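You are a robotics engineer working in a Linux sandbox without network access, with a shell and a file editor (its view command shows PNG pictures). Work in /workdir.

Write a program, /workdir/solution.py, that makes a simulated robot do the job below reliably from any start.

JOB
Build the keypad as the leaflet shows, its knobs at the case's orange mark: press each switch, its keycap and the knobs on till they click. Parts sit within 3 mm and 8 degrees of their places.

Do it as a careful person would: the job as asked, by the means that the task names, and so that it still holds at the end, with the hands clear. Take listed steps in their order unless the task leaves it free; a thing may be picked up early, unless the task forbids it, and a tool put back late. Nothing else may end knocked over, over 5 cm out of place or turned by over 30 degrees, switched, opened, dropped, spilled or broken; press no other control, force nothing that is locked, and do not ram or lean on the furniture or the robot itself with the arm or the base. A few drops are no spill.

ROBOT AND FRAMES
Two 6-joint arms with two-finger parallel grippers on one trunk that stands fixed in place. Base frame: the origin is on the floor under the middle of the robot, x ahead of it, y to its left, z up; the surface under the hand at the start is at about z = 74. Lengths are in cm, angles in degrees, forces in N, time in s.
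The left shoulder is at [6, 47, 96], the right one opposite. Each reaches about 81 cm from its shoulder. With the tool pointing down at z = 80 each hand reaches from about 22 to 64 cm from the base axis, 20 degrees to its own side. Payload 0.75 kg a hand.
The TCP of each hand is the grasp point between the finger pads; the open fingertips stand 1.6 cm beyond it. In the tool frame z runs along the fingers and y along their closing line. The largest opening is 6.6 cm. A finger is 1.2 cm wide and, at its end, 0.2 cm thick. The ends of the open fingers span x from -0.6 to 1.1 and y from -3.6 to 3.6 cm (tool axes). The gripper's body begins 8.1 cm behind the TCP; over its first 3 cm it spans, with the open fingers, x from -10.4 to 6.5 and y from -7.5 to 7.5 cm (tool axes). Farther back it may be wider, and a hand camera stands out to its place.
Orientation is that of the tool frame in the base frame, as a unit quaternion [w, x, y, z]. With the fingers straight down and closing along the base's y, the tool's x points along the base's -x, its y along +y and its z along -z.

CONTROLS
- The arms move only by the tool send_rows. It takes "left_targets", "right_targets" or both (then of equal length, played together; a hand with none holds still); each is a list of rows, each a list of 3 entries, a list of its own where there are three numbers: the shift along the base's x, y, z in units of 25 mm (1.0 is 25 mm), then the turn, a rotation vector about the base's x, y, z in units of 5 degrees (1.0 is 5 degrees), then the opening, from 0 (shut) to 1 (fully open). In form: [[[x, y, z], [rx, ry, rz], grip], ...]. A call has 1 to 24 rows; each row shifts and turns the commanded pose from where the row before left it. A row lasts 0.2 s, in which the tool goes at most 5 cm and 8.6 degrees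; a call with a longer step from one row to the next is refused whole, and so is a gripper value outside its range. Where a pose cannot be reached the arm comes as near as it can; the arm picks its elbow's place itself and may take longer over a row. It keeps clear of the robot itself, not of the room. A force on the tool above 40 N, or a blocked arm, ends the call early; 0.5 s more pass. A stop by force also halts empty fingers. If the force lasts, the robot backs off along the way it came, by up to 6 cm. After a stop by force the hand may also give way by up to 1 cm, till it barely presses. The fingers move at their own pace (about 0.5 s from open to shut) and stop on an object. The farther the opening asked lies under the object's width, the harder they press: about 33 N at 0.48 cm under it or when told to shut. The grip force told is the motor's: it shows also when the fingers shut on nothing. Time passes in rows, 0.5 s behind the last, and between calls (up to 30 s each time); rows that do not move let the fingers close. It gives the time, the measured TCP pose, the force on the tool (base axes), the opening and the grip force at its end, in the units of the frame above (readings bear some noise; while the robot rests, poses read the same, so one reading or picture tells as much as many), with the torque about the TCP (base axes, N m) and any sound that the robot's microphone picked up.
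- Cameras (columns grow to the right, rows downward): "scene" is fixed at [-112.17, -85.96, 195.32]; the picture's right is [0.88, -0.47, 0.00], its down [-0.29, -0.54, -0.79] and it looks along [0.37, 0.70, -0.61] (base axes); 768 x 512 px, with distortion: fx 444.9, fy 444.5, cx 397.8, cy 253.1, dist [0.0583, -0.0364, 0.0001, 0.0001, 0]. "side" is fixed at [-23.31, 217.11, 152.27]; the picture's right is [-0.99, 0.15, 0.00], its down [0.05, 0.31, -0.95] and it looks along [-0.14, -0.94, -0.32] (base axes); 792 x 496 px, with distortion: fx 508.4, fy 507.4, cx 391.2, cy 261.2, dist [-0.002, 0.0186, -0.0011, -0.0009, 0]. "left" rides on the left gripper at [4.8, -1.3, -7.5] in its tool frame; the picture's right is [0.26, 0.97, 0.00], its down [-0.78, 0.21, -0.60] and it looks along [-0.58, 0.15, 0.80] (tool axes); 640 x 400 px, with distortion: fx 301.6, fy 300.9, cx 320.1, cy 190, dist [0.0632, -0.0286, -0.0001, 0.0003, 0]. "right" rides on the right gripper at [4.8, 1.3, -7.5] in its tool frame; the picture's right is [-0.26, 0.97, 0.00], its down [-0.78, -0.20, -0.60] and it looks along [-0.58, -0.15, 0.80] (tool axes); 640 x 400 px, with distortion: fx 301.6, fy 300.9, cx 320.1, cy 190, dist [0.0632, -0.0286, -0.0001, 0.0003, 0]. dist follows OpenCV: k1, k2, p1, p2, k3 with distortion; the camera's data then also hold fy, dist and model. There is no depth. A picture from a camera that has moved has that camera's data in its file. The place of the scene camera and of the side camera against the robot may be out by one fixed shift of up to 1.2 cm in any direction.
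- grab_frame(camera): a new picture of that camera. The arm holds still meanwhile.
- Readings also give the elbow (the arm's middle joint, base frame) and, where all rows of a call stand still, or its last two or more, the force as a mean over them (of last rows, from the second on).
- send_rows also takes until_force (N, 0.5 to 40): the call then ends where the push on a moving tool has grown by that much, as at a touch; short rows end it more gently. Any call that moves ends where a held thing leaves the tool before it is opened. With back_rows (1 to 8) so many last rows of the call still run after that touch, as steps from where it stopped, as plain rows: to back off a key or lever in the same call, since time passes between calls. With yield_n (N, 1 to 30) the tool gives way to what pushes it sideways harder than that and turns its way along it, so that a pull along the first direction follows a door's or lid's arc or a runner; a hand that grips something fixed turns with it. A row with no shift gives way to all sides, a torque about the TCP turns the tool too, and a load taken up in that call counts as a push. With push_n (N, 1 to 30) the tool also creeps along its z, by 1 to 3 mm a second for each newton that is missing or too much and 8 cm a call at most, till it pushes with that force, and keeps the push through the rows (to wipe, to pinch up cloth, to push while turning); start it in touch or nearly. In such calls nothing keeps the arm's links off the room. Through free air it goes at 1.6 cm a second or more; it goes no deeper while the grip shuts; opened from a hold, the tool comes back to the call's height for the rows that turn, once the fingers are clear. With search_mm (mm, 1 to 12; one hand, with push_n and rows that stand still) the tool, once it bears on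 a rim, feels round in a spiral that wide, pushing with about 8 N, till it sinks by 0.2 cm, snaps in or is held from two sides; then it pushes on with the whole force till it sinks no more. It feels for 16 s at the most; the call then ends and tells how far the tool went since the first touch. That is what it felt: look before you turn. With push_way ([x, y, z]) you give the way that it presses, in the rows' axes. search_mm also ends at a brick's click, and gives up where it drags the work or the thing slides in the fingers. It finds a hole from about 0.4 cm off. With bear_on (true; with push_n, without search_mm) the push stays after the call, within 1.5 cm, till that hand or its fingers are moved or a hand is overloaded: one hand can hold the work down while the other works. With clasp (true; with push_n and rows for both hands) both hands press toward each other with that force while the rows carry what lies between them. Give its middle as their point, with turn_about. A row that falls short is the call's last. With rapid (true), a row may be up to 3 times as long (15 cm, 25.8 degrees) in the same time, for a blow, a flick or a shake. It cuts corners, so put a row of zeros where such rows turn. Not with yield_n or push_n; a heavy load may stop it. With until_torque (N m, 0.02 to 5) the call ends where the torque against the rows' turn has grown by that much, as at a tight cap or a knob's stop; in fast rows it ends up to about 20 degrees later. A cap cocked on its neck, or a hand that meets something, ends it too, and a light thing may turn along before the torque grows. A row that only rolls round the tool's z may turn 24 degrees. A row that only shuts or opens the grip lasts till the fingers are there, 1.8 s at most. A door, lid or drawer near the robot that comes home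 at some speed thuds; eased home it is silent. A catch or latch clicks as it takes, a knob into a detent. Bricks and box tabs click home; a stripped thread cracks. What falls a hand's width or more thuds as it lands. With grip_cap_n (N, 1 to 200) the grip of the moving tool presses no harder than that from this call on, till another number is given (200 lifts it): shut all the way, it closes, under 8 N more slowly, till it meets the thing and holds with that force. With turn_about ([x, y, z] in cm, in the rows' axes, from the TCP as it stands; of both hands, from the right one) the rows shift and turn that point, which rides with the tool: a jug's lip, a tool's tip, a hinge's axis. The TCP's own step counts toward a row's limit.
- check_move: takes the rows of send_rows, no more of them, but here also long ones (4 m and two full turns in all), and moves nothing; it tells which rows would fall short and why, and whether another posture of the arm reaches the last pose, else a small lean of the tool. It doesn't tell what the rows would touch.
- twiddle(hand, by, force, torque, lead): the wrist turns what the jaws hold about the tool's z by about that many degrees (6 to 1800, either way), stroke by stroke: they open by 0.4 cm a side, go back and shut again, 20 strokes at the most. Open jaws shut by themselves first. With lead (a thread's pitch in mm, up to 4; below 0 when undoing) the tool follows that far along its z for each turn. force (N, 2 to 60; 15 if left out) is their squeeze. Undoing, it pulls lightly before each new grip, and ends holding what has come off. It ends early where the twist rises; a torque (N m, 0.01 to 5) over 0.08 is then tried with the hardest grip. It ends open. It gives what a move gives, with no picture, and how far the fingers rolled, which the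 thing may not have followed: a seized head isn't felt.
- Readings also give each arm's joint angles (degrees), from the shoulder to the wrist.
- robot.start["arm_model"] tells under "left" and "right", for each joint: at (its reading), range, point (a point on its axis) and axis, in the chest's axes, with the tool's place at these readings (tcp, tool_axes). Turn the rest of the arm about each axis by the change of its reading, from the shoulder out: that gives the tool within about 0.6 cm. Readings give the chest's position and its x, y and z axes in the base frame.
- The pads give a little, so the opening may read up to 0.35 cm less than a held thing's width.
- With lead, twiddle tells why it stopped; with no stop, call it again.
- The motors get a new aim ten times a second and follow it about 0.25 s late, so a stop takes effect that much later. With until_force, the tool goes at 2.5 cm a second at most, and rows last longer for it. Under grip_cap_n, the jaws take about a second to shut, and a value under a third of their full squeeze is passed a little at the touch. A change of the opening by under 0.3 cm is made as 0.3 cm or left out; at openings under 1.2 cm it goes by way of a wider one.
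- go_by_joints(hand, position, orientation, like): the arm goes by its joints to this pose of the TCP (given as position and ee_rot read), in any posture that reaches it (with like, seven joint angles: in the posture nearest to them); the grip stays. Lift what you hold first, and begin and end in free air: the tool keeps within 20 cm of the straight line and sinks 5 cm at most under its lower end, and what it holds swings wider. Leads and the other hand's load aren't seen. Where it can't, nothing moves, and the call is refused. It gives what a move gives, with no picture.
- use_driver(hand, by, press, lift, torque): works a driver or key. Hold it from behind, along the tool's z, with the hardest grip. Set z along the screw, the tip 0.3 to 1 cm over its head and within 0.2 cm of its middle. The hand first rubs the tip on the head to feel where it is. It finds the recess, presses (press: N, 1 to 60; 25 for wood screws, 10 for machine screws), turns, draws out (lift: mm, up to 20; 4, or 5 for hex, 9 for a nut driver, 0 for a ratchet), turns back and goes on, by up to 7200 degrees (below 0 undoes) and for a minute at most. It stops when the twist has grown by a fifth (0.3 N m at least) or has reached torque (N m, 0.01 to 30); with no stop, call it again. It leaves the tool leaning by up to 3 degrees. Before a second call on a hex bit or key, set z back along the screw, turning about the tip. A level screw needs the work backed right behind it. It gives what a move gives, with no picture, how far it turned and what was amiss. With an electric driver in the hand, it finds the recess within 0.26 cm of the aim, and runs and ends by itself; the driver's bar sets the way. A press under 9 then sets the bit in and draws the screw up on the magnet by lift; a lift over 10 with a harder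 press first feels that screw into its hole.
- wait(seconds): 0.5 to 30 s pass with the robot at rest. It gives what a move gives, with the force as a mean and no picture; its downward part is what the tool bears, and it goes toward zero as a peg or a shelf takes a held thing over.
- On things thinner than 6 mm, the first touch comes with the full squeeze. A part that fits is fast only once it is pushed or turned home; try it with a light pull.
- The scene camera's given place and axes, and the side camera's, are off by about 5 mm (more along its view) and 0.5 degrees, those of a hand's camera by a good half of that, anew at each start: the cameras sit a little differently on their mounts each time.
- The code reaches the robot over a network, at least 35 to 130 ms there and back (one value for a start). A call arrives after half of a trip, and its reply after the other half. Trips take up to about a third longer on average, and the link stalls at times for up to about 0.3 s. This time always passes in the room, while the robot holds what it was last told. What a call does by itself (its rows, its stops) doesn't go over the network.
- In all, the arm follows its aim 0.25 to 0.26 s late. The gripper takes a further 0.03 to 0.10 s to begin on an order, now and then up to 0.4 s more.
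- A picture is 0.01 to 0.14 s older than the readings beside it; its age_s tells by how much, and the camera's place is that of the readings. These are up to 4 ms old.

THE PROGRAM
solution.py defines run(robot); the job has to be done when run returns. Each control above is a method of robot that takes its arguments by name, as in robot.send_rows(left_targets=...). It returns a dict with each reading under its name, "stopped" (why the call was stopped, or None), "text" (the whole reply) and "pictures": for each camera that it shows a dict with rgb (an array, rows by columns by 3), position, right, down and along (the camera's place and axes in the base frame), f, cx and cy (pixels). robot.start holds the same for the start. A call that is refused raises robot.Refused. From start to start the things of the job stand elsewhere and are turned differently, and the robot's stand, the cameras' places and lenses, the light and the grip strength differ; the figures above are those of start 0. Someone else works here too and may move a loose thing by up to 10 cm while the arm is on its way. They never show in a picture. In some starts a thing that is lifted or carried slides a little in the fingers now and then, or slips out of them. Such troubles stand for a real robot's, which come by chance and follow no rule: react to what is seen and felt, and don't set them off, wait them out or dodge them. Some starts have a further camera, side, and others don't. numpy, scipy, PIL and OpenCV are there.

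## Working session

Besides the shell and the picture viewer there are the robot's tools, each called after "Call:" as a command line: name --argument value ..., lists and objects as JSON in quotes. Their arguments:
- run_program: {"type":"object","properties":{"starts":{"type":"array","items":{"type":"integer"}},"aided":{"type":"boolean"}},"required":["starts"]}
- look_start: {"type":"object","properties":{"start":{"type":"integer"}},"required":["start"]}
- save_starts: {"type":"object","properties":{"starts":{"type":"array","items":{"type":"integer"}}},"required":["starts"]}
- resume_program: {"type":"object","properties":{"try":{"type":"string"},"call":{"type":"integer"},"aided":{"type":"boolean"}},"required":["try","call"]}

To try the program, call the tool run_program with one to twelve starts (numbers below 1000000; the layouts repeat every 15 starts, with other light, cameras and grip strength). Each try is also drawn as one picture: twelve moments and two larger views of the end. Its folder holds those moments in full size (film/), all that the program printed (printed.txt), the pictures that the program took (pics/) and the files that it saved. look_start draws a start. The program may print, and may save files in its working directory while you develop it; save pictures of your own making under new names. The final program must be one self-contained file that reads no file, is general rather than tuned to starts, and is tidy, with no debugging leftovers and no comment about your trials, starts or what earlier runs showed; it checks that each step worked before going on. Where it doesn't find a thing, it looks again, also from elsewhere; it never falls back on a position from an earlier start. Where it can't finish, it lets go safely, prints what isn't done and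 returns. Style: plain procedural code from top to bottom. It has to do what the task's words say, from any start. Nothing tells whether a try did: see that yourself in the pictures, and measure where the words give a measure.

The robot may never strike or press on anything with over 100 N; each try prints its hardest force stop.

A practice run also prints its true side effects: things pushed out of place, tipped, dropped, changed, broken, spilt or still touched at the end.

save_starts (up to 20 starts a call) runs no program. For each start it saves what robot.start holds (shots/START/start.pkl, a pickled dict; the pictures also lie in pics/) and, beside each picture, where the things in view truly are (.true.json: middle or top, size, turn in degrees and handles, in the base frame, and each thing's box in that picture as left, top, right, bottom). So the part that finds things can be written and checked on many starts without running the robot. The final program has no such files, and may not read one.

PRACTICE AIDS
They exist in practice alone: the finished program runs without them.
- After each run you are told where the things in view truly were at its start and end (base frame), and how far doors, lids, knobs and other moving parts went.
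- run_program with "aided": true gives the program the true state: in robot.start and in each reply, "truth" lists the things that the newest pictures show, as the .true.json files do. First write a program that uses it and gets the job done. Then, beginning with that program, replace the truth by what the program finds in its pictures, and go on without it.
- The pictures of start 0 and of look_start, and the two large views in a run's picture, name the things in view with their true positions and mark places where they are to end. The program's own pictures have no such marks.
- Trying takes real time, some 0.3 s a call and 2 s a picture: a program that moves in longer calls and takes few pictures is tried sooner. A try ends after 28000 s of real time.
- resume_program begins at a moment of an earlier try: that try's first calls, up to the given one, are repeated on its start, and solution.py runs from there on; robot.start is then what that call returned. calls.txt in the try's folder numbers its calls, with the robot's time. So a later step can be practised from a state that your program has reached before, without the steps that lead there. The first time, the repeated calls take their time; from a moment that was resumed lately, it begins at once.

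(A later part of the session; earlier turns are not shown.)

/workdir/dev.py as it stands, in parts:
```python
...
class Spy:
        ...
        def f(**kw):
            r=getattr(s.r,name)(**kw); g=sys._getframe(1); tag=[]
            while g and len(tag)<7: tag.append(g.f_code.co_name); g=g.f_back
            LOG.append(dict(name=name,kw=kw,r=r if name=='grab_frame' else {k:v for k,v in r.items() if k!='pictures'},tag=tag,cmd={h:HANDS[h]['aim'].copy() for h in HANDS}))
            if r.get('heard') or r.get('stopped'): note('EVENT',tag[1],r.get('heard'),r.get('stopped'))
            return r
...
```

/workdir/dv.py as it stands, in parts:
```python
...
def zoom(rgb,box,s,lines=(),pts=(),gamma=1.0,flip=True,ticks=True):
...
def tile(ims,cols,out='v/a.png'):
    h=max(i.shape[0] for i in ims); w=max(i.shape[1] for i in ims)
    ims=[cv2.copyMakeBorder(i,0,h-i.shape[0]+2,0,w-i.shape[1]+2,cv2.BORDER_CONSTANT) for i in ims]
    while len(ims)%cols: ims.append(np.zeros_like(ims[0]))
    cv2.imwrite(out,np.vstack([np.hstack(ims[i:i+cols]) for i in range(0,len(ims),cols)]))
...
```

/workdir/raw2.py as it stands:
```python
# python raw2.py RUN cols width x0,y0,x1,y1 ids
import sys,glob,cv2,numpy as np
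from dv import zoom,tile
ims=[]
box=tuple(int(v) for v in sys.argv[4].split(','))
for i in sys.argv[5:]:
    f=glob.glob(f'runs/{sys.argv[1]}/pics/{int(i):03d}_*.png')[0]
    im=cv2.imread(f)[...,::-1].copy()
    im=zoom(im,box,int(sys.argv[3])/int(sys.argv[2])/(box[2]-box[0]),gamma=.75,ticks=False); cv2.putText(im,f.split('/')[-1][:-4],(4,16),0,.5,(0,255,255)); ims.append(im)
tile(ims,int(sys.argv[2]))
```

Call:
resume_program --try "061_start202" --call 1163

```text
start 202: the program ran to its end; ended at 2031 s after 73 calls; force stops 0; side effects: none; picture: runs/064_start202/film.png
truly, at the start (base frame, cm): keypad case middle [51.0, 18.0, 75.1], turned 89.0 degrees; keypad board middle [46.5, 42.3, 76.7], turned -97.0 degrees; switch plate middle [54.4, 41.4, 76.0], turned -97.0 degrees; red key switch middle [58.1, -2.1, 75.6], turned -96.0 degrees; yellow key switch middle [59.2, 8.6, 75.6], turned -96.0 degrees; green key switch middle [57.7, -5.7, 75.6], turned -96.0 degrees; blue key switch middle [58.8, 5.0, 75.6], turned -96.0 degrees; purple key switch middle [58.5, 1.4, 75.6], turned -96.0 degrees; red keycap middle [45.1, -2.9, 74.5], turned -95.0 degrees; yellow keycap middle [36.6, -9.8, 74.5], turned -40.0 degrees; green keycap middle [40.6, 4.8, 74.5], turned 72.0 degrees; blue keycap middle [53.4, -15.4, 74.5], turned 144.0 degrees; purple keycap middle [40.9, -6.4, 74.5], turned -128.0 degrees; brass knob middle [31.3, -3.7, 74.8], turned -163.0 degrees; brass knob middle [43.6, -10.5, 74.8], turned 12.0 degrees; switch holder middle [58.5, 1.4, 74.4], turned -96.0 degrees
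truly, at the end (base frame, cm): keypad case middle [28.7, 10.2, 75.1], turned 102.0 degrees; keypad board middle [28.7, 10.2, 76.4], turned 102.0 degrees; switch plate middle [28.7, 10.2, 75.9], turned 102.0 degrees; purple key switch middle [28.4, 11.6, 76.4], turned 12.0 degrees; red keycap middle [30.2, 3.0, 77.5], turned -78.0 degrees; yellow keycap middle [29.8, 5.1, 77.5], turned -78.0 degrees; green keycap middle [29.3, 7.3, 77.5], turned -168.0 degrees; blue keycap middle [28.9, 9.4, 77.5], turned -168.0 degrees; purple keycap middle [28.4, 11.6, 77.5], turned 12.0 degrees; brass knob middle [27.2, 17.4, 77.2], turned 28.0 degrees; brass knob middle [27.8, 14.5, 77.2], turned 19.0 degrees; plate rest middle [50.4, 41.9, 74.9], turned -97.0 degrees; lithium cell middle [53.8, 77.3, 77.6], turned -90.0 degrees; gold thumb nut middle [46.0, 80.0, 74.6], turned -90.0 degrees
True True
{} 120
```

```bash
cd /workdir && python nt.py 063_start202/ | cut -c1-160 | head -70
```

```text
Traceback (most recent call last):
  File "/workdir/nt.py", line 23, in <module>
    d,P=lg.load(sys.argv[1]); A=sys.argv[2:]+[None]*3
        ~~~~~~~^^^^^^^^^^^^^
  File "/workdir/lg.py", line 4, in load
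    d=pickle.load(open(sorted(glob.glob(f'runs/{run}log.pkl' if run.endswith('/') else f'runs/{run}*/log.pkl'))[0],'rb')); last=d['start']; P=[]
                       ~~~~~~~~~~~~~~~~~~~~~~~~~~~~~~~~~~~~~~~~~~~~~~~~~~~~~~~~~~~~~~~~~~~~~~~~~~~~~~~~~~~~~~~~^^^
IndexError: list index out of range
```

```bash
cd /workdir && python nt.py 064_start202/ | cut -c1-160 | head -40; for s in 204 209 213; do echo $s $(ls runs/061_start$s/pics | grep png | sort -n | tail -5 | tr '\n' ' '); done
cat > last.py <<'E'
# python last.py RUN n start... : the last hand pictures of these tries
import sys,glob,cv2
from dv import zoom,tile
ims=[]; picks=eval(sys.argv[2])
for s in sys.argv[3:]:
    F=sorted(glob.glob(f'runs/{sys.argv[1]}_start{s}/pics/*.png'),key=lambda f:int(f.split('/')[-1].split('_')[0]))
    for k in picks:
        im=cv2.resize(cv2.imread(F[k]),(640,400))[...,::-1].copy()
        im=zoom(im,(120,0,520,400),.85,gamma=.75,ticks=False); cv2.putText(im,s+' '+F[k].split('/')[-1][:-4],(4,16),0,.5,(0,255,255)); ims.append(im)
tile(ims,min(4,len(ims)) if len(picks)!=3 else 3)
E
python last.py 061 '[-9,-5,-1]' 204 209 213
```

```text
#0 c3 resumed at=[0.29 -0.05 -0.12]
#1 c12 fit case True n=516 sup=0.95 moved=[-0.01 0.01 -0.03] yaw=0.11 tilt=0.08
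#2 c12 home inner knob n=96 sup=1.00 d=[0.00 0.02 -0.04 0.09 -0.03 0.00] far=0.05
#3 c12 begin inner knob 
#4 c18 fit case True n=465 sup=0.97 moved=[0.08 0.03 0.06] yaw=0.07 tilt=0.12
#5 c23 descend left 0 miss=[-0.06 0.01 0.02]
#6 c27 EVENT push snap None 
#7 c27 pressed inner knob [snap] f=[-6.70 9.40 13.10] at=[-0.09 -0.11 -0.03]
#8 c33 fit case True n=439 sup=0.94 moved=[-0.01 -0.02 -0.01] yaw=0.06 tilt=0.06
#9 c33 home inner knob n=96 sup=0.99 d=[0.00 0.01 -0.01 -0.00 0.01 -0.00] far=0.01
#10 c33 begin outer knob 
#11 c33 plan outer knob 0.35 left 
#12 c38 fit outer knob True n=96 sup=0.91 moved=[0.22 -0.04 -0.00] yaw=-0.03 tilt=0.00
#13 c43 descend left 0 miss=[0.04 -0.15 0.03]
#14 c44 tips outer knob 0 low=0.16
#15 c45 grip outer knob width=1.84 lean=-3.00
#16 c47 held outer knob n=55 sup=0.96 d=[0.02 -0.01 0.03 0.04 -0.51 -0.01] tilt=0.76
#17 c52 held outer knob n=55 sup=0.96 d=[-0.01 0.00 0.02 -0.13 -0.37 0.04] tilt=0.49
#18 c52 fit case True n=277 sup=0.84 moved=[0.01 0.19 0.04] yaw=-0.06 tilt=0.19
#19 c57 descend left 0 miss=[-0.07 0.03 0.01]
#20 c58 sunk 1 at=[-0.04 -0.06 0.65] f=[0.60 -1.90 9.10]
#21 c62 EVENT steer snap None 
#22 c62 onstem True at=[0.01 -0.01 -0.11] f=[-1.40 0.10 14.60]
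#23 c71 fit case True n=528 sup=0.98 moved=[0.01 -0.01 -0.03] yaw=-0.04 tilt=0.14
#24 c71 home outer knob n=96 sup=0.96 d=[-0.01 0.00 -0.01 -0.01 0.00 -0.00] far=0.02
204 880_right.png 886_right.png 895_right.png 901_right.png 919_right.png
209 917_right.png 923_right.png 938_right.png 944_right.png 965_right.png
213 947_right.png 952_right.png 961_right.png 966_right.png 985_right.png
```

View /workdir/v/a.png

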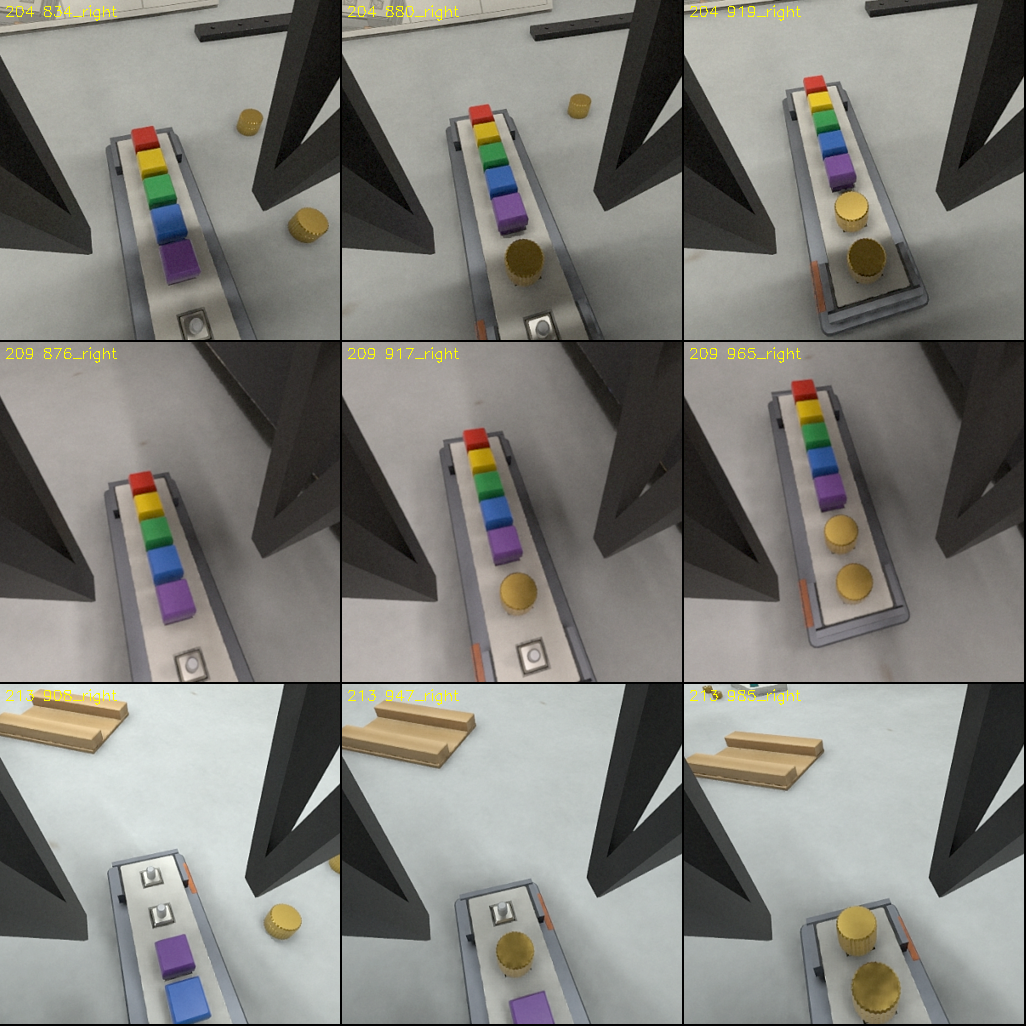

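```bash
cd /workdir && sh mkf && cp solution.py final5.py && mkdir -p bak/f5 && cp p[0-9].py bak/f5/ && awk 'length>120' solution.py; python -c "import solution" && diff final4.py final5.py
```

```text
1324a1325
>     # Each search: how far the thing may have slid down, the spans, and the share of its contours that has to match.
1326c1327,1329
<         spans, doubt = [0.4, 0.1, 0.1, 2 * roll, 0, 0], [0.15, 0.04, 0.06, roll, 1.5, 1]
---
>         searches, doubt = [([0], [0.4, 0.1, 0.1, 2 * roll, 0, 0], 0.6)], [0.15, 0.04, 0.06, roll, 1.5, 1]
>         if not is_tipped(thing):
>             searches.append((np.linspace(0, 1, 5), [0.8, 0.1, 0.15, 2 * roll, 0, 0], 0.85))
1328,1332c1331,1338
<         spans, doubt = [0.5, 0, 0.3, 0, 8, 0], [0.5, 0.05, 0.15, roll, 3, 0.5]
<     pose, _ = search([view], contours, expected, spans)
<     pose, support = refine([view], contours, pose, expected, doubt)
<     if len(support) > 15 and support.mean() > 0.6:
<         state["grip"] = pinch @ inv(pose) @ hand_at
---
>         searches, doubt = [([0], [0.5, 0, 0.3, 0, 8, 0], 0.6)], [0.5, 0.05, 0.15, roll, 3, 0.5]
>     for slides, spans, needed in searches:
>         pose, _, slide = max(((*search([view], contours, raised(expected, -slide), spans), slide) for slide in slides),
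>                              key=lambda found: found[1])
>         pose, support = refine([view], contours, pose, raised(expected, -slide), doubt)
>         if len(support) > 15 and support.mean() > needed:
>             state["grip"] = pinch @ inv(pose) @ hand_at
>             break
1408,1409c1414
<     """Lowers what the hand holds toward a target pose, lined up by this height above it, till it rests.
<     Gives where that is, in the target's frame."""
---
>     """Lowers what the hand holds toward a target pose, lined up by this height above it, till it rests."""
1419c1424,1428
<     return apply(inv(target) @ hand_pose(hand), point)
---
> 
> 
> def load_against(hand, target):
>     """Where the thing that the hand holds is, in a target's frame."""
>     return (inv(target) @ hand_pose(hand) @ inv(HANDS[hand]["grip"]))[:3, 3]
1427c1436,1437
<     """Tries to set a part in. A cap or a knob would topple from its stem, so it is pressed on while it is held."""
---
>     """Tries to set a part in. A cap or a knob would topple from its stem, so it is pressed on while it is held.
>     Once it is half on it stays there, click or not: drawn off again, it could lift the board with it."""
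1429c1439,1440
<     x, y, height = lower(hand, target, entry, 0.11)
---
>     lower(hand, target, entry, 0.11)
>     x, y, height = load_against(hand, target)
1437c1448
<     return snapped()
---
>     return snapped() or load_against(hand, target)[2] < entry / 2
```

Call:
run_program --starts '[214,215,216,217,218,219,220,221,222,223,224,225]'

```text
start 214: the program ran to its end; ended at 1396 s after 850 calls; force stops 0; side effects: none; picture: runs/065_start214/film.png
truly, at the start (base frame, cm): keypad case middle [53.2, 1.1, 75.1], turned -19.0 degrees; keypad board middle [48.3, 23.0, 76.7], turned -123.0 degrees; switch plate middle [55.0, 18.7, 76.0], turned -123.0 degrees; red key switch middle [59.7, -30.2, 75.6], turned -117.0 degrees; yellow key switch middle [64.5, -20.5, 75.6], turned -117.0 degrees; green key switch middle [58.1, -33.4, 75.6], turned -117.0 degrees; blue key switch middle [62.9, -23.8, 75.6], turned -117.0 degrees; purple key switch middle [61.3, -27.0, 75.6], turned -117.0 degrees; red keycap middle [48.5, -16.0, 74.5], turned -86.0 degrees; yellow keycap middle [35.3, -28.2, 74.5], turned 108.0 degrees; green keycap middle [48.0, -9.1, 74.5], turned 176.0 degrees; blue keycap middle [41.8, -38.0, 74.5], turned -159.0 degrees; purple keycap middle [43.2, -31.1, 74.5], turned -116.0 degrees; brass knob middle [48.4, -22.3, 74.8], turned -107.0 degrees; brass knob middle [41.7, -26.6, 74.8], turned -143.0 degrees; plate rest middle [51.6, 20.8, 74.9], turned -123.0 degrees
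truly, at the end (base frame, cm): keypad case middle [35.0, 1.1, 75.1], turned -30.0 degrees; keypad board middle [35.0, 1.1, 76.4], turned -30.0 degrees; switch plate middle [35.0, 1.1, 75.9], turned -30.0 degrees; red key switch middle [28.6, 4.9, 76.4], turned -31.0 degrees; yellow key switch middle [30.5, 3.8, 76.4], turned -31.0 degrees; green key switch middle [32.4, 2.6, 76.4], turned 60.0 degrees; blue key switch middle [34.3, 1.5, 76.4], turned -30.0 degrees; purple key switch middle [36.2, 0.4, 76.4], turned 150.0 degrees; red keycap middle [28.6, 4.9, 77.5], turned 60.0 degrees; yellow keycap middle [30.5, 3.8, 77.5], turned 60.0 degrees; green keycap middle [32.4, 2.6, 77.5], turned -120.0 degrees; blue keycap middle [34.3, 1.5, 77.5], turned 150.0 degrees; purple keycap middle [36.2, 0.4, 77.5], turned 150.0 degrees; brass knob middle [38.8, -1.1, 77.2], turned -138.0 degrees; brass knob middle [41.4, -2.6, 77.2], turned 6.0 degrees; gold thumb nut middle [46.0, 60.0, 74.6], turned -90.0 degrees
The keypad is built.

start 215: the program ran to its end; ended at 1528 s after 959 calls; force stops 0; side effects: none; picture: runs/065_start215/film.png
truly, at the start (base frame, cm): keypad case middle [52.5, 3.6, 75.1], turned -15.0 degrees; keypad board middle [50.5, 28.1, 76.7], turned -72.0 degrees; switch plate middle [58.1, 30.5, 76.0], turned -72.0 degrees; red key switch middle [60.0, -24.8, 75.6], turned -102.0 degrees; green key switch middle [59.2, -28.3, 75.6], turned -102.0 degrees; blue key switch middle [61.4, -17.8, 75.6], turned -102.0 degrees; purple key switch middle [60.7, -21.3, 75.6], turned -102.0 degrees; red keycap middle [44.2, -6.0, 74.5], turned 4.0 degrees; yellow keycap middle [43.1, -21.8, 74.5], turned -59.0 degrees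; green keycap middle [61.0, -5.8, 74.5], turned -68.0 degrees; blue keycap middle [49.5, -29.5, 74.5], turned -40.0 degrees; purple keycap middle [51.9, -21.3, 74.5], turned 123.0 degrees; brass knob middle [53.7, -15.4, 74.8], turned -92.0 degrees; brass knob middle [39.8, -15.7, 74.8], turned 132.0 degrees; plate rest middle [54.3, 29.3, 74.9], turned -72.0 degrees; switch holder middle [60.7, -21.3, 74.4], turned -102.0 degrees
truly, at the end (base frame, cm): keypad case middle [38.8, 3.1, 75.1], turned 33.0 degrees; keypad board middle [38.8, 3.2, 76.4], turned 33.0 degrees; switch plate middle [38.8, 3.1, 75.9], turned 33.0 degrees; green key switch middle [36.3, 1.5, 76.4], turned -57.0 degrees; blue key switch middle [38.1, 2.7, 76.4], turned -57.0 degrees; purple key switch middle [40.0, 3.9, 76.4], turned -57.0 degrees; red keycap middle [32.6, -0.8, 77.5], turned 33.0 degrees; green keycap middle [36.3, 1.5, 77.5], turned 33.0 degrees; brass knob middle [42.5, 5.5, 77.2], turned -61.0 degrees; gold thumb nut middle [46.0, 65.0, 74.6], turned -90.0 degrees; lithium cell middle [53.8, 62.3, 77.6], turned -90.0 degrees; plate rest middle [54.3, 29.3, 74.9], turned -72.0 degrees; lithium cell middle [53.8, 67.5, 77.6], turned -90.0 degrees; lithium cell middle [59.2, 62.3, 77.6], turned -90.0 degrees; cell block middle [56.5, 67.5, 74.8], turned -90.0 degrees; lithium cell middle [53.8, 72.7, 77.6], turned -90.0 degrees
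The keypad is built.

start 216: the program ran to its end; ended at 1606 s after 974 calls; force stops 0; side effects: none; picture: runs/065_start216/film.png
truly, at the start (base frame, cm): keypad case middle [46.5, 6.2, 75.1], turned -163.0 degrees; keypad board middle [56.0, 30.6, 76.7], turned -78.0 degrees; switch plate middle [63.8, 32.3, 76.0], turned -78.0 degrees; red key switch middle [64.5, -17.9, 75.6], turned -81.0 degrees; yellow key switch middle [62.9, -7.2, 75.6], turned -81.0 degrees; green key switch middle [65.1, -21.5, 75.6], turned -81.0 degrees; blue key switch middle [63.4, -10.8, 75.6], turned -81.0 degrees; purple key switch middle [64.0, -14.4, 75.6], turned -81.0 degrees; red keycap middle [37.6, -2.6, 74.5], turned -147.0 degrees; yellow keycap middle [58.4, -22.3, 74.5], turned -105.0 degrees; green keycap middle [42.8, -5.6, 74.5], turned 73.0 degrees; blue keycap middle [47.4, -34.5, 74.5], turned -75.0 degrees; purple keycap middle [46.9, -11.0, 74.5], turned 8.0 degrees; brass knob middle [55.9, -6.7, 74.8], turned -114.0 degrees; plate rest middle [59.9, 31.4, 74.9], turned -78.0 degrees
truly, at the end (base frame, cm): keypad case middle [29.0, 12.2, 75.1], turned 103.0 degrees; keypad board middle [29.0, 12.1, 76.4], turned 103.0 degrees; switch plate middle [29.0, 12.1, 75.9], turned 103.0 degrees; red key switch middle [30.7, 4.9, 76.4], turned 12.0 degrees; yellow key switch middle [30.2, 7.1, 76.4], turned 13.0 degrees; green key switch middle [29.7, 9.2, 76.4], turned 12.0 degrees; blue key switch middle [29.2, 11.4, 76.4], turned 13.0 degrees; purple key switch middle [28.7, 13.5, 76.4], turned 13.0 degrees; red keycap middle [30.7, 4.9, 77.5], turned -77.0 degrees; yellow keycap middle [30.2, 7.1, 77.5], turned 13.0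 degrees; green keycap middle [29.7, 9.2, 77.5], turned -167.0 degrees; blue keycap middle [29.2, 11.4, 77.5], turned -167.0 degrees; purple keycap middle [28.7, 13.5, 77.5], turned 13.0 degrees; brass knob middle [27.4, 19.4, 77.2], turned 125.0 degrees; brass knob middle [28.0, 16.4, 77.2], turned 101.0 degrees; gold thumb nut middle [46.0, 70.0, 74.6], turned -90.0 degrees
A step failed: the blue cap isn't where it was
The keypad is built.

start 217: the program ran to its end; ended at 1554 s after 898 calls; force stops 0; side effects: none; picture: runs/065_start217/film.png
truly, at the start (base frame, cm): keypad case middle [51.0, 18.0, 75.1], turned 89.0 degrees; keypad board middle [46.5, 42.3, 76.7], turned -97.0 degrees; switch plate middle [54.4, 41.4, 76.0], turned -97.0 degrees; red key switch middle [58.1, -2.1, 75.6], turned -96.0 degrees; yellow key switch middle [59.2, 8.6, 75.6], turned -96.0 degrees; green key switch middle [57.7, -5.7, 75.6], turned -96.0 degrees; blue key switch middle [58.8, 5.0, 75.6], turned -96.0 degrees; purple key switch middle [58.5, 1.4, 75.6], turned -96.0 degrees; red keycap middle [45.1, -2.9, 74.5], turned -95.0 degrees; yellow keycap middle [36.6, -9.8, 74.5], turned -40.0 degrees; green keycap middle [40.6, 4.8, 74.5], turned 72.0 degrees; blue keycap middle [53.4, -15.4, 74.5], turned 144.0 degrees; purple keycap middle [40.9, -6.4, 74.5], turned -128.0 degrees; brass knob middle [31.3, -3.7, 74.8], turned -163.0 degrees; brass knob middle [43.6, -10.5, 74.8], turned 12.0 degrees; switch holder middle [58.5, 1.4, 74.4], turned -96.0 degrees
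truly, at the end (base frame, cm): keypad case middle [34.3, 4.6, 75.1], turned -175.0 degrees; keypad board middle [35.7, 0.0, 75.5], turned -175.0 degrees; switch plate middle [54.4, 41.4, 76.0], turned -97.0 degrees; red key switch middle [58.1, -2.1, 75.6], turned -96.0 degrees; yellow key switch middle [59.2, 8.6, 75.6], turned -96.0 degrees; green key switch middle [57.7, -5.7, 75.6], turned -96.0 degrees; blue key switch middle [58.8, 5.0, 75.6], turned -96.0 degrees; purple key switch middle [58.5, 1.4, 75.6], turned -96.0 degrees; red keycap middle [45.7, -3.0, 74.5], turned -81.0 degrees; yellow keycap middle [36.6, -9.8, 74.5], turned -40.0 degrees; green keycap middle [29.9, 21.1, 74.5], turned -150.0 degrees; blue keycap middle [53.4, -15.4, 74.5], turned 144.0 degrees; purple keycap middle [40.9, -6.4, 74.5], turned -128.0 degrees; brass knob middle [31.5, -4.3, 74.8], turned -180.0 degrees; brass knob middle [43.6, -10.5, 74.8], turned 12.0 degrees; plate rest middle [50.4, 41.9, 74.9], turned -97.0 degrees
A step failed: stopped in row 8 (left hand): the held thing left the tool; the commanded pose is now the measured one
A step failed: the right hand can't get down to its place
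A step failed: the right hand can't get down to its place
A step failed: the right hand can't get down to its place
A step failed: the right hand can't get down to its place
A step failed: the left hand can't get down to its place
A step failed: the left hand can't get down to its place
A step failed: the right hand can't get down to its place
A step failed: the right hand can't get down to its place
A step failed: the right hand can't get down to its place
A step failed: the left hand can't get down to its place
A step failed: the left hand can't get down to its place
A step failed: the right hand can't get down to its place
Not built in: board, plate, red switch, yellow switch, green switch, blue switch, purple switch, red cap, yellow cap, green cap, blue cap, purple cap, inner knob, outer knob

start 218: the program ran to its end; ended at 1459 s after 880 calls; force stops 0; side effects: none; picture: runs/065_start218/film.png
truly, at the start (base frame, cm): keypad case middle [51.7, 8.7, 75.1], turned -57.0 degrees; keypad board middle [43.8, 34.1, 76.7], turned -65.0 degrees; switch plate middle [51.0, 37.5, 76.0], turned -65.0 degrees; red key switch middle [60.0, -16.3, 75.6], turned -81.0 degrees; yellow key switch middle [58.4, -5.6, 75.6], turned -81.0 degrees; green key switch middle [60.6, -19.9, 75.6], turned -81.0 degrees; blue key switch middle [58.9, -9.2, 75.6], turned -81.0 degrees; purple key switch middle [59.5, -12.8, 75.6], turned -81.0 degrees; red keycap middle [33.4, 1.8, 74.5], turned 9.0 degrees; yellow keycap middle [35.8, -15.0, 74.5], turned -97.0 degrees; green keycap middle [49.7, -5.5, 74.5], turned -121.0 degrees; blue keycap middle [62.0, -26.8, 74.5], turned -165.0 degrees; purple keycap middle [51.5, -22.7, 74.5], turned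 -97.0 degrees; brass knob middle [40.7, -8.8, 74.8], turned -166.0 degrees; brass knob middle [28.5, -16.9, 74.8], turned 129.0 degrees; plate rest middle [47.4, 35.8, 74.9], turned -65.0 degrees
truly, at the end (base frame, cm): keypad case middle [30.5, 0.8, 75.1], turned -80.0 degrees; keypad board middle [30.5, 0.8, 76.4], turned -80.0 degrees; switch plate middle [30.5, 0.8, 75.9], turned -80.0 degrees; red key switch middle [29.3, 8.1, 76.4], turned 8.0 degrees; yellow key switch middle [29.7, 6.0, 76.4], turned 10.0 degrees; green key switch middle [30.0, 3.8, 76.4], turned 10.0 degrees; blue key switch middle [30.4, 1.6, 76.4], turned 10.0 degrees; purple key switch middle [30.8, -0.5, 76.4], turned 10.0 degrees; red keycap middle [29.3, 8.1, 77.5], turned -170.0 degrees; yellow keycap middle [29.7, 6.0, 77.5], turned 100.0 degrees; green keycap middle [30.0, 3.8, 77.5], turned -80.0 degrees; blue keycap middle [30.4, 1.6, 77.5], turned -80.0 degrees; purple keycap middle [30.8, -0.5, 77.5], turned 10.0 degrees; brass knob middle [31.7, -6.5, 77.2], turned -158.0 degrees; brass knob middle [31.2, -3.5, 77.2], turned 42.0 degrees; plate rest middle [47.4, 35.8, 74.9], turned -65.0 degrees
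The keypad is built.

start 219: the program ran to its end; ended at 1839 s after 1116 calls; force stops 0; side effects: none; picture: runs/065_start219/film.png
truly, at the start (base frame, cm): keypad case middle [52.0, 4.7, 75.1], turned -131.0 degrees; keypad board middle [41.8, 28.7, 76.7], turned -93.0 degrees; switch plate middle [49.8, 28.3, 76.0], turned -93.0 degrees; red key switch middle [59.5, -25.1, 75.6], turned -90.0 degrees; yellow key switch middle [59.5, -14.3, 75.6], turned -90.0 degrees; green key switch middle [59.5, -28.7, 75.6], turned -90.0 degrees; blue key switch middle [59.5, -17.9, 75.6], turned -90.0 degrees; purple key switch middle [59.5, -21.5, 75.6], turned -90.0 degrees; red keycap middle [37.6, -12.3, 74.5], turned 46.0 degrees; yellow keycap middle [49.2, -22.4, 74.5], turned 158.0 degrees; green keycap middle [53.2, -12.6, 74.5], turned -9.0 degrees; blue keycap middle [43.8, -32.1, 74.5], turned -107.0 degrees; purple keycap middle [46.7, -7.9, 74.5], turned -127.0 degrees; brass knob middle [35.5, -2.7, 74.8], turned -130.0 degrees; brass knob middle [42.5, -12.3, 74.8], turned -166.0 degrees; switch holder middle [59.5, -21.5, 74.4], turned -90.0 degrees
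truly, at the end (base frame, cm): keypad case middle [32.6, -2.4, 75.1], turned -179.0 degrees; keypad board middle [32.9, -2.2, 76.8], turned -178.0 degrees; switch plate middle [33.0, -4.2, 76.6], turned -165.0 degrees; red key switch middle [40.2, -2.3, 77.3], turned -76.0 degrees; yellow key switch middle [50.7, -24.3, 74.8], turned -172.0 degrees; green key switch middle [59.2, -28.8, 75.6], turned -91.0 degrees; blue key switch middle [59.4, -18.0, 75.6], turned -91.0 degrees; purple key switch middle [59.3, -21.6, 75.6], turned -91.0 degrees; red keycap middle [37.6, -12.3, 74.5], turned 46.0 degrees; yellow keycap middle [49.2, -22.4, 74.5], turned 158.0 degrees; green keycap middle [53.2, -12.6, 74.5], turned -9.0 degrees; blue keycap middle [43.8, -32.1, 74.5], turned -107.0 degrees; purple keycap middle [46.7, -7.9, 74.5], turned -127.0 degrees; brass knob middle [32.2, -12.0, 74.8], turned 22.0 degrees; brass knob middle [42.5, -12.3, 74.8], turned -166.0 degrees; plate rest middle [45.8, 28.5, 74.9], turned -93.0 degrees
A step failed: the yellow switch doesn't sit in its place
A step failed: the case isn't where it was
A step failed: stopped in row 16 (right hand): the held thing left the tool; the commanded pose is now the measured one
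Not built in: yellow switch, green switch, blue switch, purple switch, red cap, yellow cap, green cap, blue cap, purple cap, inner knob, outer knob

start 220: the program ran to its end; ended at 1494 s after 932 calls; force stops 0; side effects: none; picture: runs/065_start220/film.png
truly, at the start (base frame, cm): keypad case middle [46.3, 3.5, 75.1], turned 147.0 degrees; keypad board middle [52.1, 31.5, 76.7], turned -104.0 degrees; switch plate middle [59.9, 29.7, 76.0], turned -104.0 degrees; red key switch middle [62.5, -23.9, 75.6], turned -89.0 degrees; yellow key switch middle [62.2, -13.1, 75.6], turned -89.0 degrees; green key switch middle [62.5, -27.5, 75.6], turned -89.0 degrees; blue key switch middle [62.3, -16.7, 75.6], turned -89.0 degrees; purple key switch middle [62.4, -20.3, 75.6], turned -89.0 degrees; red keycap middle [56.6, -14.4, 74.5], turned -65.0 degrees; yellow keycap middle [49.5, -18.8, 74.5], turned -26.0 degrees; green keycap middle [47.2, -12.8, 74.5], turned -138.0 degrees; blue keycap middle [45.5, -31.8, 74.5], turned 161.0 degrees; purple keycap middle [51.1, -24.9, 74.5], turned 70.0 degrees; brass knob middle [56.9, -8.3, 74.8], turned -128.0 degrees; brass knob middle [44.9, -22.1, 74.8], turned 122.0 degrees; plate rest middle [56.0, 30.6, 74.9], turned -104.0 degrees
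truly, at the end (base frame, cm): keypad case middle [33.6, -2.0, 75.1], turned 135.0 degrees; keypad board middle [33.6, -1.9, 76.4], turned 135.0 degrees; switch plate middle [33.6, -2.0, 75.9], turned 135.0 degrees; red key switch middle [38.8, -7.1, 76.4], turned 45.0 degrees; yellow key switch middle [37.3, -5.6, 76.4], turned 45.0 degrees; green key switch middle [35.7, -4.1, 76.4], turned 45.0 degrees; blue key switch middle [34.1, -2.5, 76.4], turned 45.0 degrees; purple key switch middle [32.6, -1.0, 76.4], turned 45.0 degrees; red keycap middle [38.8, -7.1, 77.5], turned 45.0 degrees; yellow keycap middle [37.3, -5.6, 77.5], turned 45.0 degrees; green keycap middle [35.7, -4.1, 77.5], turned -135.0 degrees; blue keycap middle [34.1, -2.5, 77.5], turned 45.0 degrees; purple keycap middle [32.6, -1.0, 77.5], turned 135.0 degrees; brass knob middle [30.4, 1.1, 77.2], turned -23.0 degrees; brass knob middle [28.3, 3.2, 77.2], turned 83.0 degrees; gold thumb nut middle [46.0, 65.0, 74.6], turned -90.0 degrees
The keypad is built.

start 221: the program ran to its end; ended at 1521 s after 909 calls; force stops 0; side effects: none; picture: runs/065_start221/film.png
truly, at the start (base frame, cm): keypad case middle [52.7, 14.5, 75.1], turned 165.0 degrees; keypad board middle [40.2, 35.2, 76.7], turned -96.0 degrees; switch plate middle [48.2, 34.3, 76.0], turned -96.0 degrees; red key switch middle [60.2, -22.4, 75.6], turned -86.0 degrees; yellow key switch middle [59.6, -11.6, 75.6], turned -86.0 degrees; green key switch middle [60.5, -26.0, 75.6], turned -86.0 degrees; blue key switch middle [59.8, -15.2, 75.6], turned -86.0 degrees; purple key switch middle [60.0, -18.8, 75.6], turned -86.0 degrees; red keycap middle [37.5, -6.9, 74.5], turned -173.0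 degrees; yellow keycap middle [46.9, -19.7, 74.5], turned 107.0 degrees; green keycap middle [55.1, 5.8, 74.5], turned 128.0 degrees; blue keycap middle [61.9, -31.8, 74.5], turned 113.0 degrees; purple keycap middle [51.9, -5.2, 74.5], turned 107.0 degrees; brass knob middle [40.2, 1.7, 74.8], turned -9.0 degrees; brass knob middle [41.2, -14.3, 74.8], turned -11.0 degrees; switch holder middle [60.0, -18.8, 74.4], turned -86.0 degrees
truly, at the end (base frame, cm): keypad case middle [29.5, 3.9, 75.1], turned -100.0 degrees; keypad board middle [29.5, 3.9, 76.4], turned -100.0 degrees; switch plate middle [29.5, 3.9, 75.9], turned -100.0 degrees; red key switch middle [30.7, 11.2, 76.4], turned -10.0 degrees; yellow key switch middle [30.4, 9.0, 76.4], turned -9.0 degrees; green key switch middle [30.0, 6.8, 76.4], turned -10.0 degrees; blue key switch middle [29.6, 4.6, 76.4], turned -10.0 degrees; purple key switch middle [29.3, 2.5, 76.4], turned -10.0 degrees; red keycap middle [30.7, 11.2, 77.5], turned -10.0 degrees; yellow keycap middle [30.4, 9.0, 77.5], turned 80.0 degrees; green keycap middle [30.0, 6.8, 77.5], turned -101.0 degrees; blue keycap middle [29.6, 4.6, 77.5], turned 170.0 degrees; purple keycap middle [29.3, 2.5, 77.5], turned 170.0 degrees; brass knob middle [28.2, -3.4, 77.2], turned -20.0 degrees; brass knob middle [28.7, -0.5, 77.2], turned -21.0 degrees; plate rest middle [44.2, 34.7, 74.9], turned -96.0 degrees
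The keypad is built.

start 222: the program ran to its end; ended at 1425 s after 866 calls; force stops 0; side effects: none; picture: runs/065_start222/film.png
truly, at the start (base frame, cm): keypad case middle [43.1, -1.0, 75.1], turned -7.0 degrees; keypad board middle [51.2, 21.1, 76.7], turned -100.0 degrees; switch plate middle [59.0, 19.8, 76.0], turned -100.0 degrees; red key switch middle [62.5, -24.2, 75.6], turned -97.0 degrees; yellow key switch middle [63.9, -13.5, 75.6], turned -97.0 degrees; green key switch middle [62.1, -27.8, 75.6], turned -97.0 degrees; blue key switch middle [63.4, -17.1, 75.6], turned -97.0 degrees; purple key switch middle [63.0, -20.6, 75.6], turned -97.0 degrees; red keycap middle [44.8, -25.1, 74.5], turned 114.0 degrees; yellow keycap middle [55.5, -21.1, 74.5], turned 42.0 degrees; green keycap middle [57.1, -8.1, 74.5], turned -134.0 degrees; blue keycap middle [56.3, -28.2, 74.5], turned 95.0 degrees; purple keycap middle [54.6, -14.2, 74.5], turned 3.0 degrees; brass knob middle [46.5, -18.8, 74.8], turned -127.0 degrees; brass knob middle [39.3, -22.6, 74.8], turned 84.0 degrees; switch holder middle [63.0, -20.6, 74.4], turned -97.0 degrees
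truly, at the end (base frame, cm): keypad case middle [35.7, -4.3, 75.1], turned -30.0 degrees; keypad board middle [35.7, -4.3, 76.4], turned -30.0 degrees; switch plate middle [35.7, -4.3, 75.9], turned -30.0 degrees; red key switch middle [29.3, -0.6, 76.4], turned 60.0 degrees; yellow key switch middle [31.2, -1.7, 76.4], turned 60.0 degrees; green key switch middle [33.1, -2.8, 76.4], turned 60.0 degrees; blue key switch middle [35.0, -3.9, 76.4], turned 60.0 degrees; purple key switch middle [36.9, -5.0, 76.4], turned -120.0 degrees; red keycap middle [29.3, -0.6, 77.5], turned 60.0 degrees; yellow keycap middle [31.2, -1.7, 77.5], turned -30.0 degrees; green keycap middle [33.1, -2.8, 77.5], turned 151.0 degrees; blue keycap middle [35.0, -3.9, 77.5], turned -120.0 degrees; purple keycap middle [36.9, -5.0, 77.5], turned -30.0 degrees; brass knob middle [39.5, -6.5, 77.2], turned -157.0 degrees; brass knob middle [42.1, -8.0, 77.2], turned -127.0 degrees; gold thumb nut middle [46.0, 60.0, 74.6], turned -90.0 degrees
A step failed: the right hand can't get down to its place
The keypad is built.

start 223: the program ran to its end; ended at 1417 s after 893 calls; force stops 0; side effects: none; picture: runs/065_start223/film.png
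truly, at the start (base frame, cm): keypad case middle [48.1, 13.2, 75.1], turned -157.0 degrees; keypad board middle [52.1, 35.1, 76.7], turned -83.0 degrees; switch plate middle [60.1, 36.0, 76.0], turned -83.0 degrees; red key switch middle [63.7, -23.3, 75.6], turned -80.0 degrees; yellow key switch middle [61.8, -12.7, 75.6], turned -80.0 degrees; green key switch middle [64.4, -26.9, 75.6], turned -80.0 degrees; blue key switch middle [62.4, -16.2, 75.6], turned -80.0 degrees; purple key switch middle [63.1, -19.8, 75.6], turned -80.0 degrees; red keycap middle [46.5, -14.9, 74.5], turned -161.0 degrees; yellow keycap middle [51.8, -22.6, 74.5], turned 94.0 degrees; green keycap middle [57.1, 1.1, 74.5], turned 81.0 degrees; blue keycap middle [37.4, -26.7, 74.5], turned 109.0 degrees; purple keycap middle [56.5, -21.1, 74.5], turned -105.0 degrees; brass knob middle [40.1, -3.2, 74.8], turned 64.0 degrees; brass knob middle [36.1, -16.6, 74.8], turned 66.0 degrees; plate rest middle [56.1, 35.5, 74.9], turned -83.0 degrees
truly, at the end (base frame, cm): keypad case middle [29.8, -1.8, 75.1], turned -86.0 degrees; keypad board middle [29.9, -1.8, 76.4], turned -86.0 degrees; switch plate middle [29.8, -1.8, 75.9], turned -87.0 degrees; yellow key switch middle [29.5, 3.4, 76.4], turned 4.0 degrees; green key switch middle [29.7, 1.2, 76.4], turned 4.0 degrees; blue key switch middle [29.8, -1.0, 76.4], turned 3.0 degrees; purple key switch middle [29.9, -3.2, 76.4], turned -176.0 degrees; red keycap middle [29.4, 5.6, 77.5], turned -177.0 degrees; yellow keycap middle [29.5, 3.4, 77.5], turned -177.0 degrees; green keycap middle [29.7, 1.2, 77.5], turned -87.0 degrees; brass knob middle [30.3, -9.2, 77.2], turned -113.0 degrees; brass knob middle [30.1, -6.2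, 77.2], turned 68.0 degrees; plate rest middle [56.1, 35.5, 74.9], turned -83.0 degrees; gold thumb nut middle [46.0, 70.0, 74.6], turned -90.0 degrees; lithium cell middle [53.8, 67.3, 77.6], turned -90.0 degrees; lithium cell middle [59.2, 67.3, 77.6], turned -90.0 degrees
The keypad is built.

start 224: the program ran to its end; ended at 1680 s after 1078 calls; force stops 0; side effects: none; picture: runs/065_start224/film.png
truly, at the start (base frame, cm): keypad case middle [50.3, 6.9, 75.1], turned -4.0 degrees; keypad board middle [49.5, 37.1, 76.7], turned -101.0 degrees; switch plate middle [57.4, 35.6, 76.0], turned -101.0 degrees; red key switch middle [58.7, -23.5, 75.6], turned -80.0 degrees; yellow key switch middle [56.9, -12.8, 75.6], turned -80.0 degrees; green key switch middle [59.3, -27.0, 75.6], turned -80.0 degrees; blue key switch middle [57.5, -16.4, 75.6], turned -80.0 degrees; purple key switch middle [58.1, -19.9, 75.6], turned -80.0 degrees; red keycap middle [43.3, -2.7, 74.5], turned -167.0 degrees; yellow keycap middle [43.8, -24.5, 74.5], turned 1.0 degrees; green keycap middle [52.7, -3.9, 74.5], turned 38.0 degrees; blue keycap middle [62.2, -35.4, 74.5], turned 27.0 degrees; purple keycap middle [50.2, -18.8, 74.5], turned 77.0 degrees; brass knob middle [49.5, -13.9, 74.8], turned 172.0 degrees; brass knob middle [40.9, -9.1, 74.8], turned 175.0 degrees; switch holder middle [58.1, -19.9, 74.4], turned -80.0 degrees
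truly, at the end (base frame, cm): keypad case middle [30.6, 0.4, 75.1], turned 91.0 degrees; keypad board middle [30.7, 0.4, 76.4], turned 91.0 degrees; switch plate middle [30.7, 0.4, 75.9], turned 91.0 degrees; red key switch middle [30.9, -7.0, 76.4], turned -179.0 degrees; yellow key switch middle [30.8, -4.8, 76.4], turned -179.0 degrees; green key switch middle [30.8, -2.6, 76.4], turned -179.0 degrees; blue key switch middle [30.7, -0.4, 76.4], turned 1.0 degrees; purple key switch middle [30.6, 1.8, 76.4], turned 1.0 degrees; red keycap middle [30.9, -7.0, 77.5], turned 92.0 degrees; yellow keycap middle [30.8, -4.8, 77.5], turned 91.0 degrees; green keycap middle [30.8, -2.6, 77.5], turned 91.0 degrees; blue keycap middle [30.7, -0.4, 77.5], turned 92.0 degrees; purple keycap middle [30.6, 1.8, 77.5], turned -88.0 degrees; brass knob middle [30.6, 4.8, 77.2], turned -100.0 degrees; brass knob middle [30.5, 7.8, 77.2], turned -7.0 degrees; plate rest middle [53.4, 36.4, 74.9], turned -101.0 degrees
A step failed: the fingers missed the purple cap
A step failed: the purple cap isn't where it was
A step failed: stopped in row 12 (right hand): the held thing left the tool; the commanded pose is now the measured one
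The keypad is built.

start 225: the program ran to its end; ended at 1419 s after 867 calls; force stops 0; side effects: none; picture: runs/065_start225/film.png
truly, at the start (base frame, cm): keypad case middle [50.3, 6.7, 75.1], turned -123.0 degrees; keypad board middle [42.5, 31.4, 76.7], turned -112.0 degrees; switch plate middle [50.0, 28.4, 76.0], turned -112.0 degrees; red key switch middle [60.4, -20.0, 75.6], turned -95.0 degrees; yellow key switch middle [61.3, -9.3, 75.6], turned -95.0 degrees; blue key switch middle [61.0, -12.8, 75.6], turned -95.0 degrees; purple key switch middle [60.7, -16.4, 75.6], turned -95.0 degrees; red keycap middle [47.4, -10.3, 74.5], turned 129.0 degrees; yellow keycap middle [51.5, -11.9, 74.5], turned 167.0 degrees; green keycap middle [53.9, -6.8, 74.5], turned -24.0 degrees; blue keycap middle [54.4, -22.9, 74.5], turned 54.0 degrees; purple keycap middle [45.8, -17.0, 74.5], turned -3.0 degrees; brass knob middle [34.7, -15.3, 74.8], turned -86.0 degrees; brass knob middle [36.2, -21.8, 74.8], turned -85.0 degrees; switch holder middle [60.7, -16.4, 74.4], turned -95.0 degrees; plate rest middle [46.2, 29.9, 74.9], turned -112.0 degrees
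truly, at the end (base frame, cm): keypad case middle [32.3, -1.3, 75.1], turned -42.0 degrees; keypad board middle [32.3, -1.2, 76.4], turned -42.0 degrees; switch plate middle [32.3, -1.2, 75.9], turned -42.0 degrees; red keycap middle [26.8, 3.7, 77.5], turned -132.0 degrees; yellow keycap middle [28.4, 2.3, 77.5], turned -132.0 degrees; green keycap middle [30.1, 0.8, 77.5], turned 48.0 degrees; blue keycap middle [31.7, -0.7, 77.5], turned 138.0 degrees; purple keycap middle [33.4, -2.2, 77.5], turned 138.0 degrees; brass knob middle [37.8, -6.2, 77.2], turned 142.0 degrees; brass knob middle [35.6, -4.2, 77.2], turned -126.0 degrees; plate rest middle [46.2, 29.9, 74.9], turned -112.0 degrees; gold thumb nut middle [46.0, 70.0, 74.6], turned -90.0 degrees; lithium cell middle [53.8, 67.3, 77.6], turned -90.0 degrees; lithium cell middle [59.2, 67.3, 77.6], turned -90.0 degrees; lithium cell middle [53.8, 72.5, 77.6], turned -90.0 degrees; cell block middle [56.5, 72.5, 74.8], turned -90.0 degrees
A step failed: the case isn't where it was
The keypad is built.
```

```bash
cd /workdir; for s in 217 219; do ls runs/065_start$s/pics | grep png | grep -v '^000' | sort -n | sed 's/.png//; s/_left/L/; s/_right/R/' | tail -n +29 | head -100 | tr '\n' ' '; echo; done; grep -n go_by runs/065_start219/calls.txt runs/065_start217/calls.txt | cut -d: -f3 | tr '\n' '|'
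```

```text
115L 125L 131L 150L 156L 162L 169L 192L 205L 210L 216L 221L 231L 236L 246L 250L 253L 256L 259L 262L 266L 270R 273R 276R 280R 283R 286R 289R 294R 299R 304R 350R 356R 361R 407R 413R 418R 464R 469R 474R 520L 526L 531L 575L 581L 586L 633R 639R 644R 689R 694R 699R 744R 749R 754R 798L 803L 808L 853L 858L 863L 909R 914R 919R 
112R 122R 129R 150R 155R 161R 167R 177R 189R 198L 203L 209L 218L 223L 227L 246L 252L 257L 263L 268L 278L 282L 286L 305L 311L 319R 336R 342R 360R 364R 379R 384R 393R 399R 428R 433R 453R 459R 463R 468R 478R 487R 493R 510R 516R 521R 526R 535R 541R 554L 557L 560L 563L 566L 570L 573L 577R 580R 583R 586R 589R 592R 595R 600L 603L 606L 609L 612L 615L 618L 622R 625R 628R 632R 635R 638R 641R 645L 648L 651L 654L 657L 660L 664L 668R 671R 674R 677R 680R 683R 686R 690L 693L 697L 700L 703L 706L 709L 713R 716R 
1 0.9 s go_by_joints|2 1.8 s go_by_joints|426 707.6 s go_by_joints|492 819.9 s go_by_joints|499 831.4 s go_by_joints|1 0.9 s go_by_joints|2 1.8 s go_by_joints|208 354.7 s go_by_joints|303 507.0 s go_by_joints|356 599.7 s go_by_joints|410 693.5 s go_by_joints|464 787.2 s go_by_joints|518 883.6 s go_by_joints|571 976.4 s go_by_joints|627 1076.1 s go_by_joints|681 1169.6 s go_by_joints|733 1257.4 s go_by_joints|787 1354.3 s go_by_joints|840 1447.7 s go_by_joints|895 1545.6 s go_by_joints|
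```

```bash
cd /workdir && python raw2.py 065_start219 4 1400 170,20,470,290 393 399 428 433 453 459 463 468 478 487 493 510; cp v/a.png v/b.png; python raw2.py 065_start217 3 1500 0,0,640,400 221 236 294 299 304 418 531 586 644
```

```text
(no output)
```

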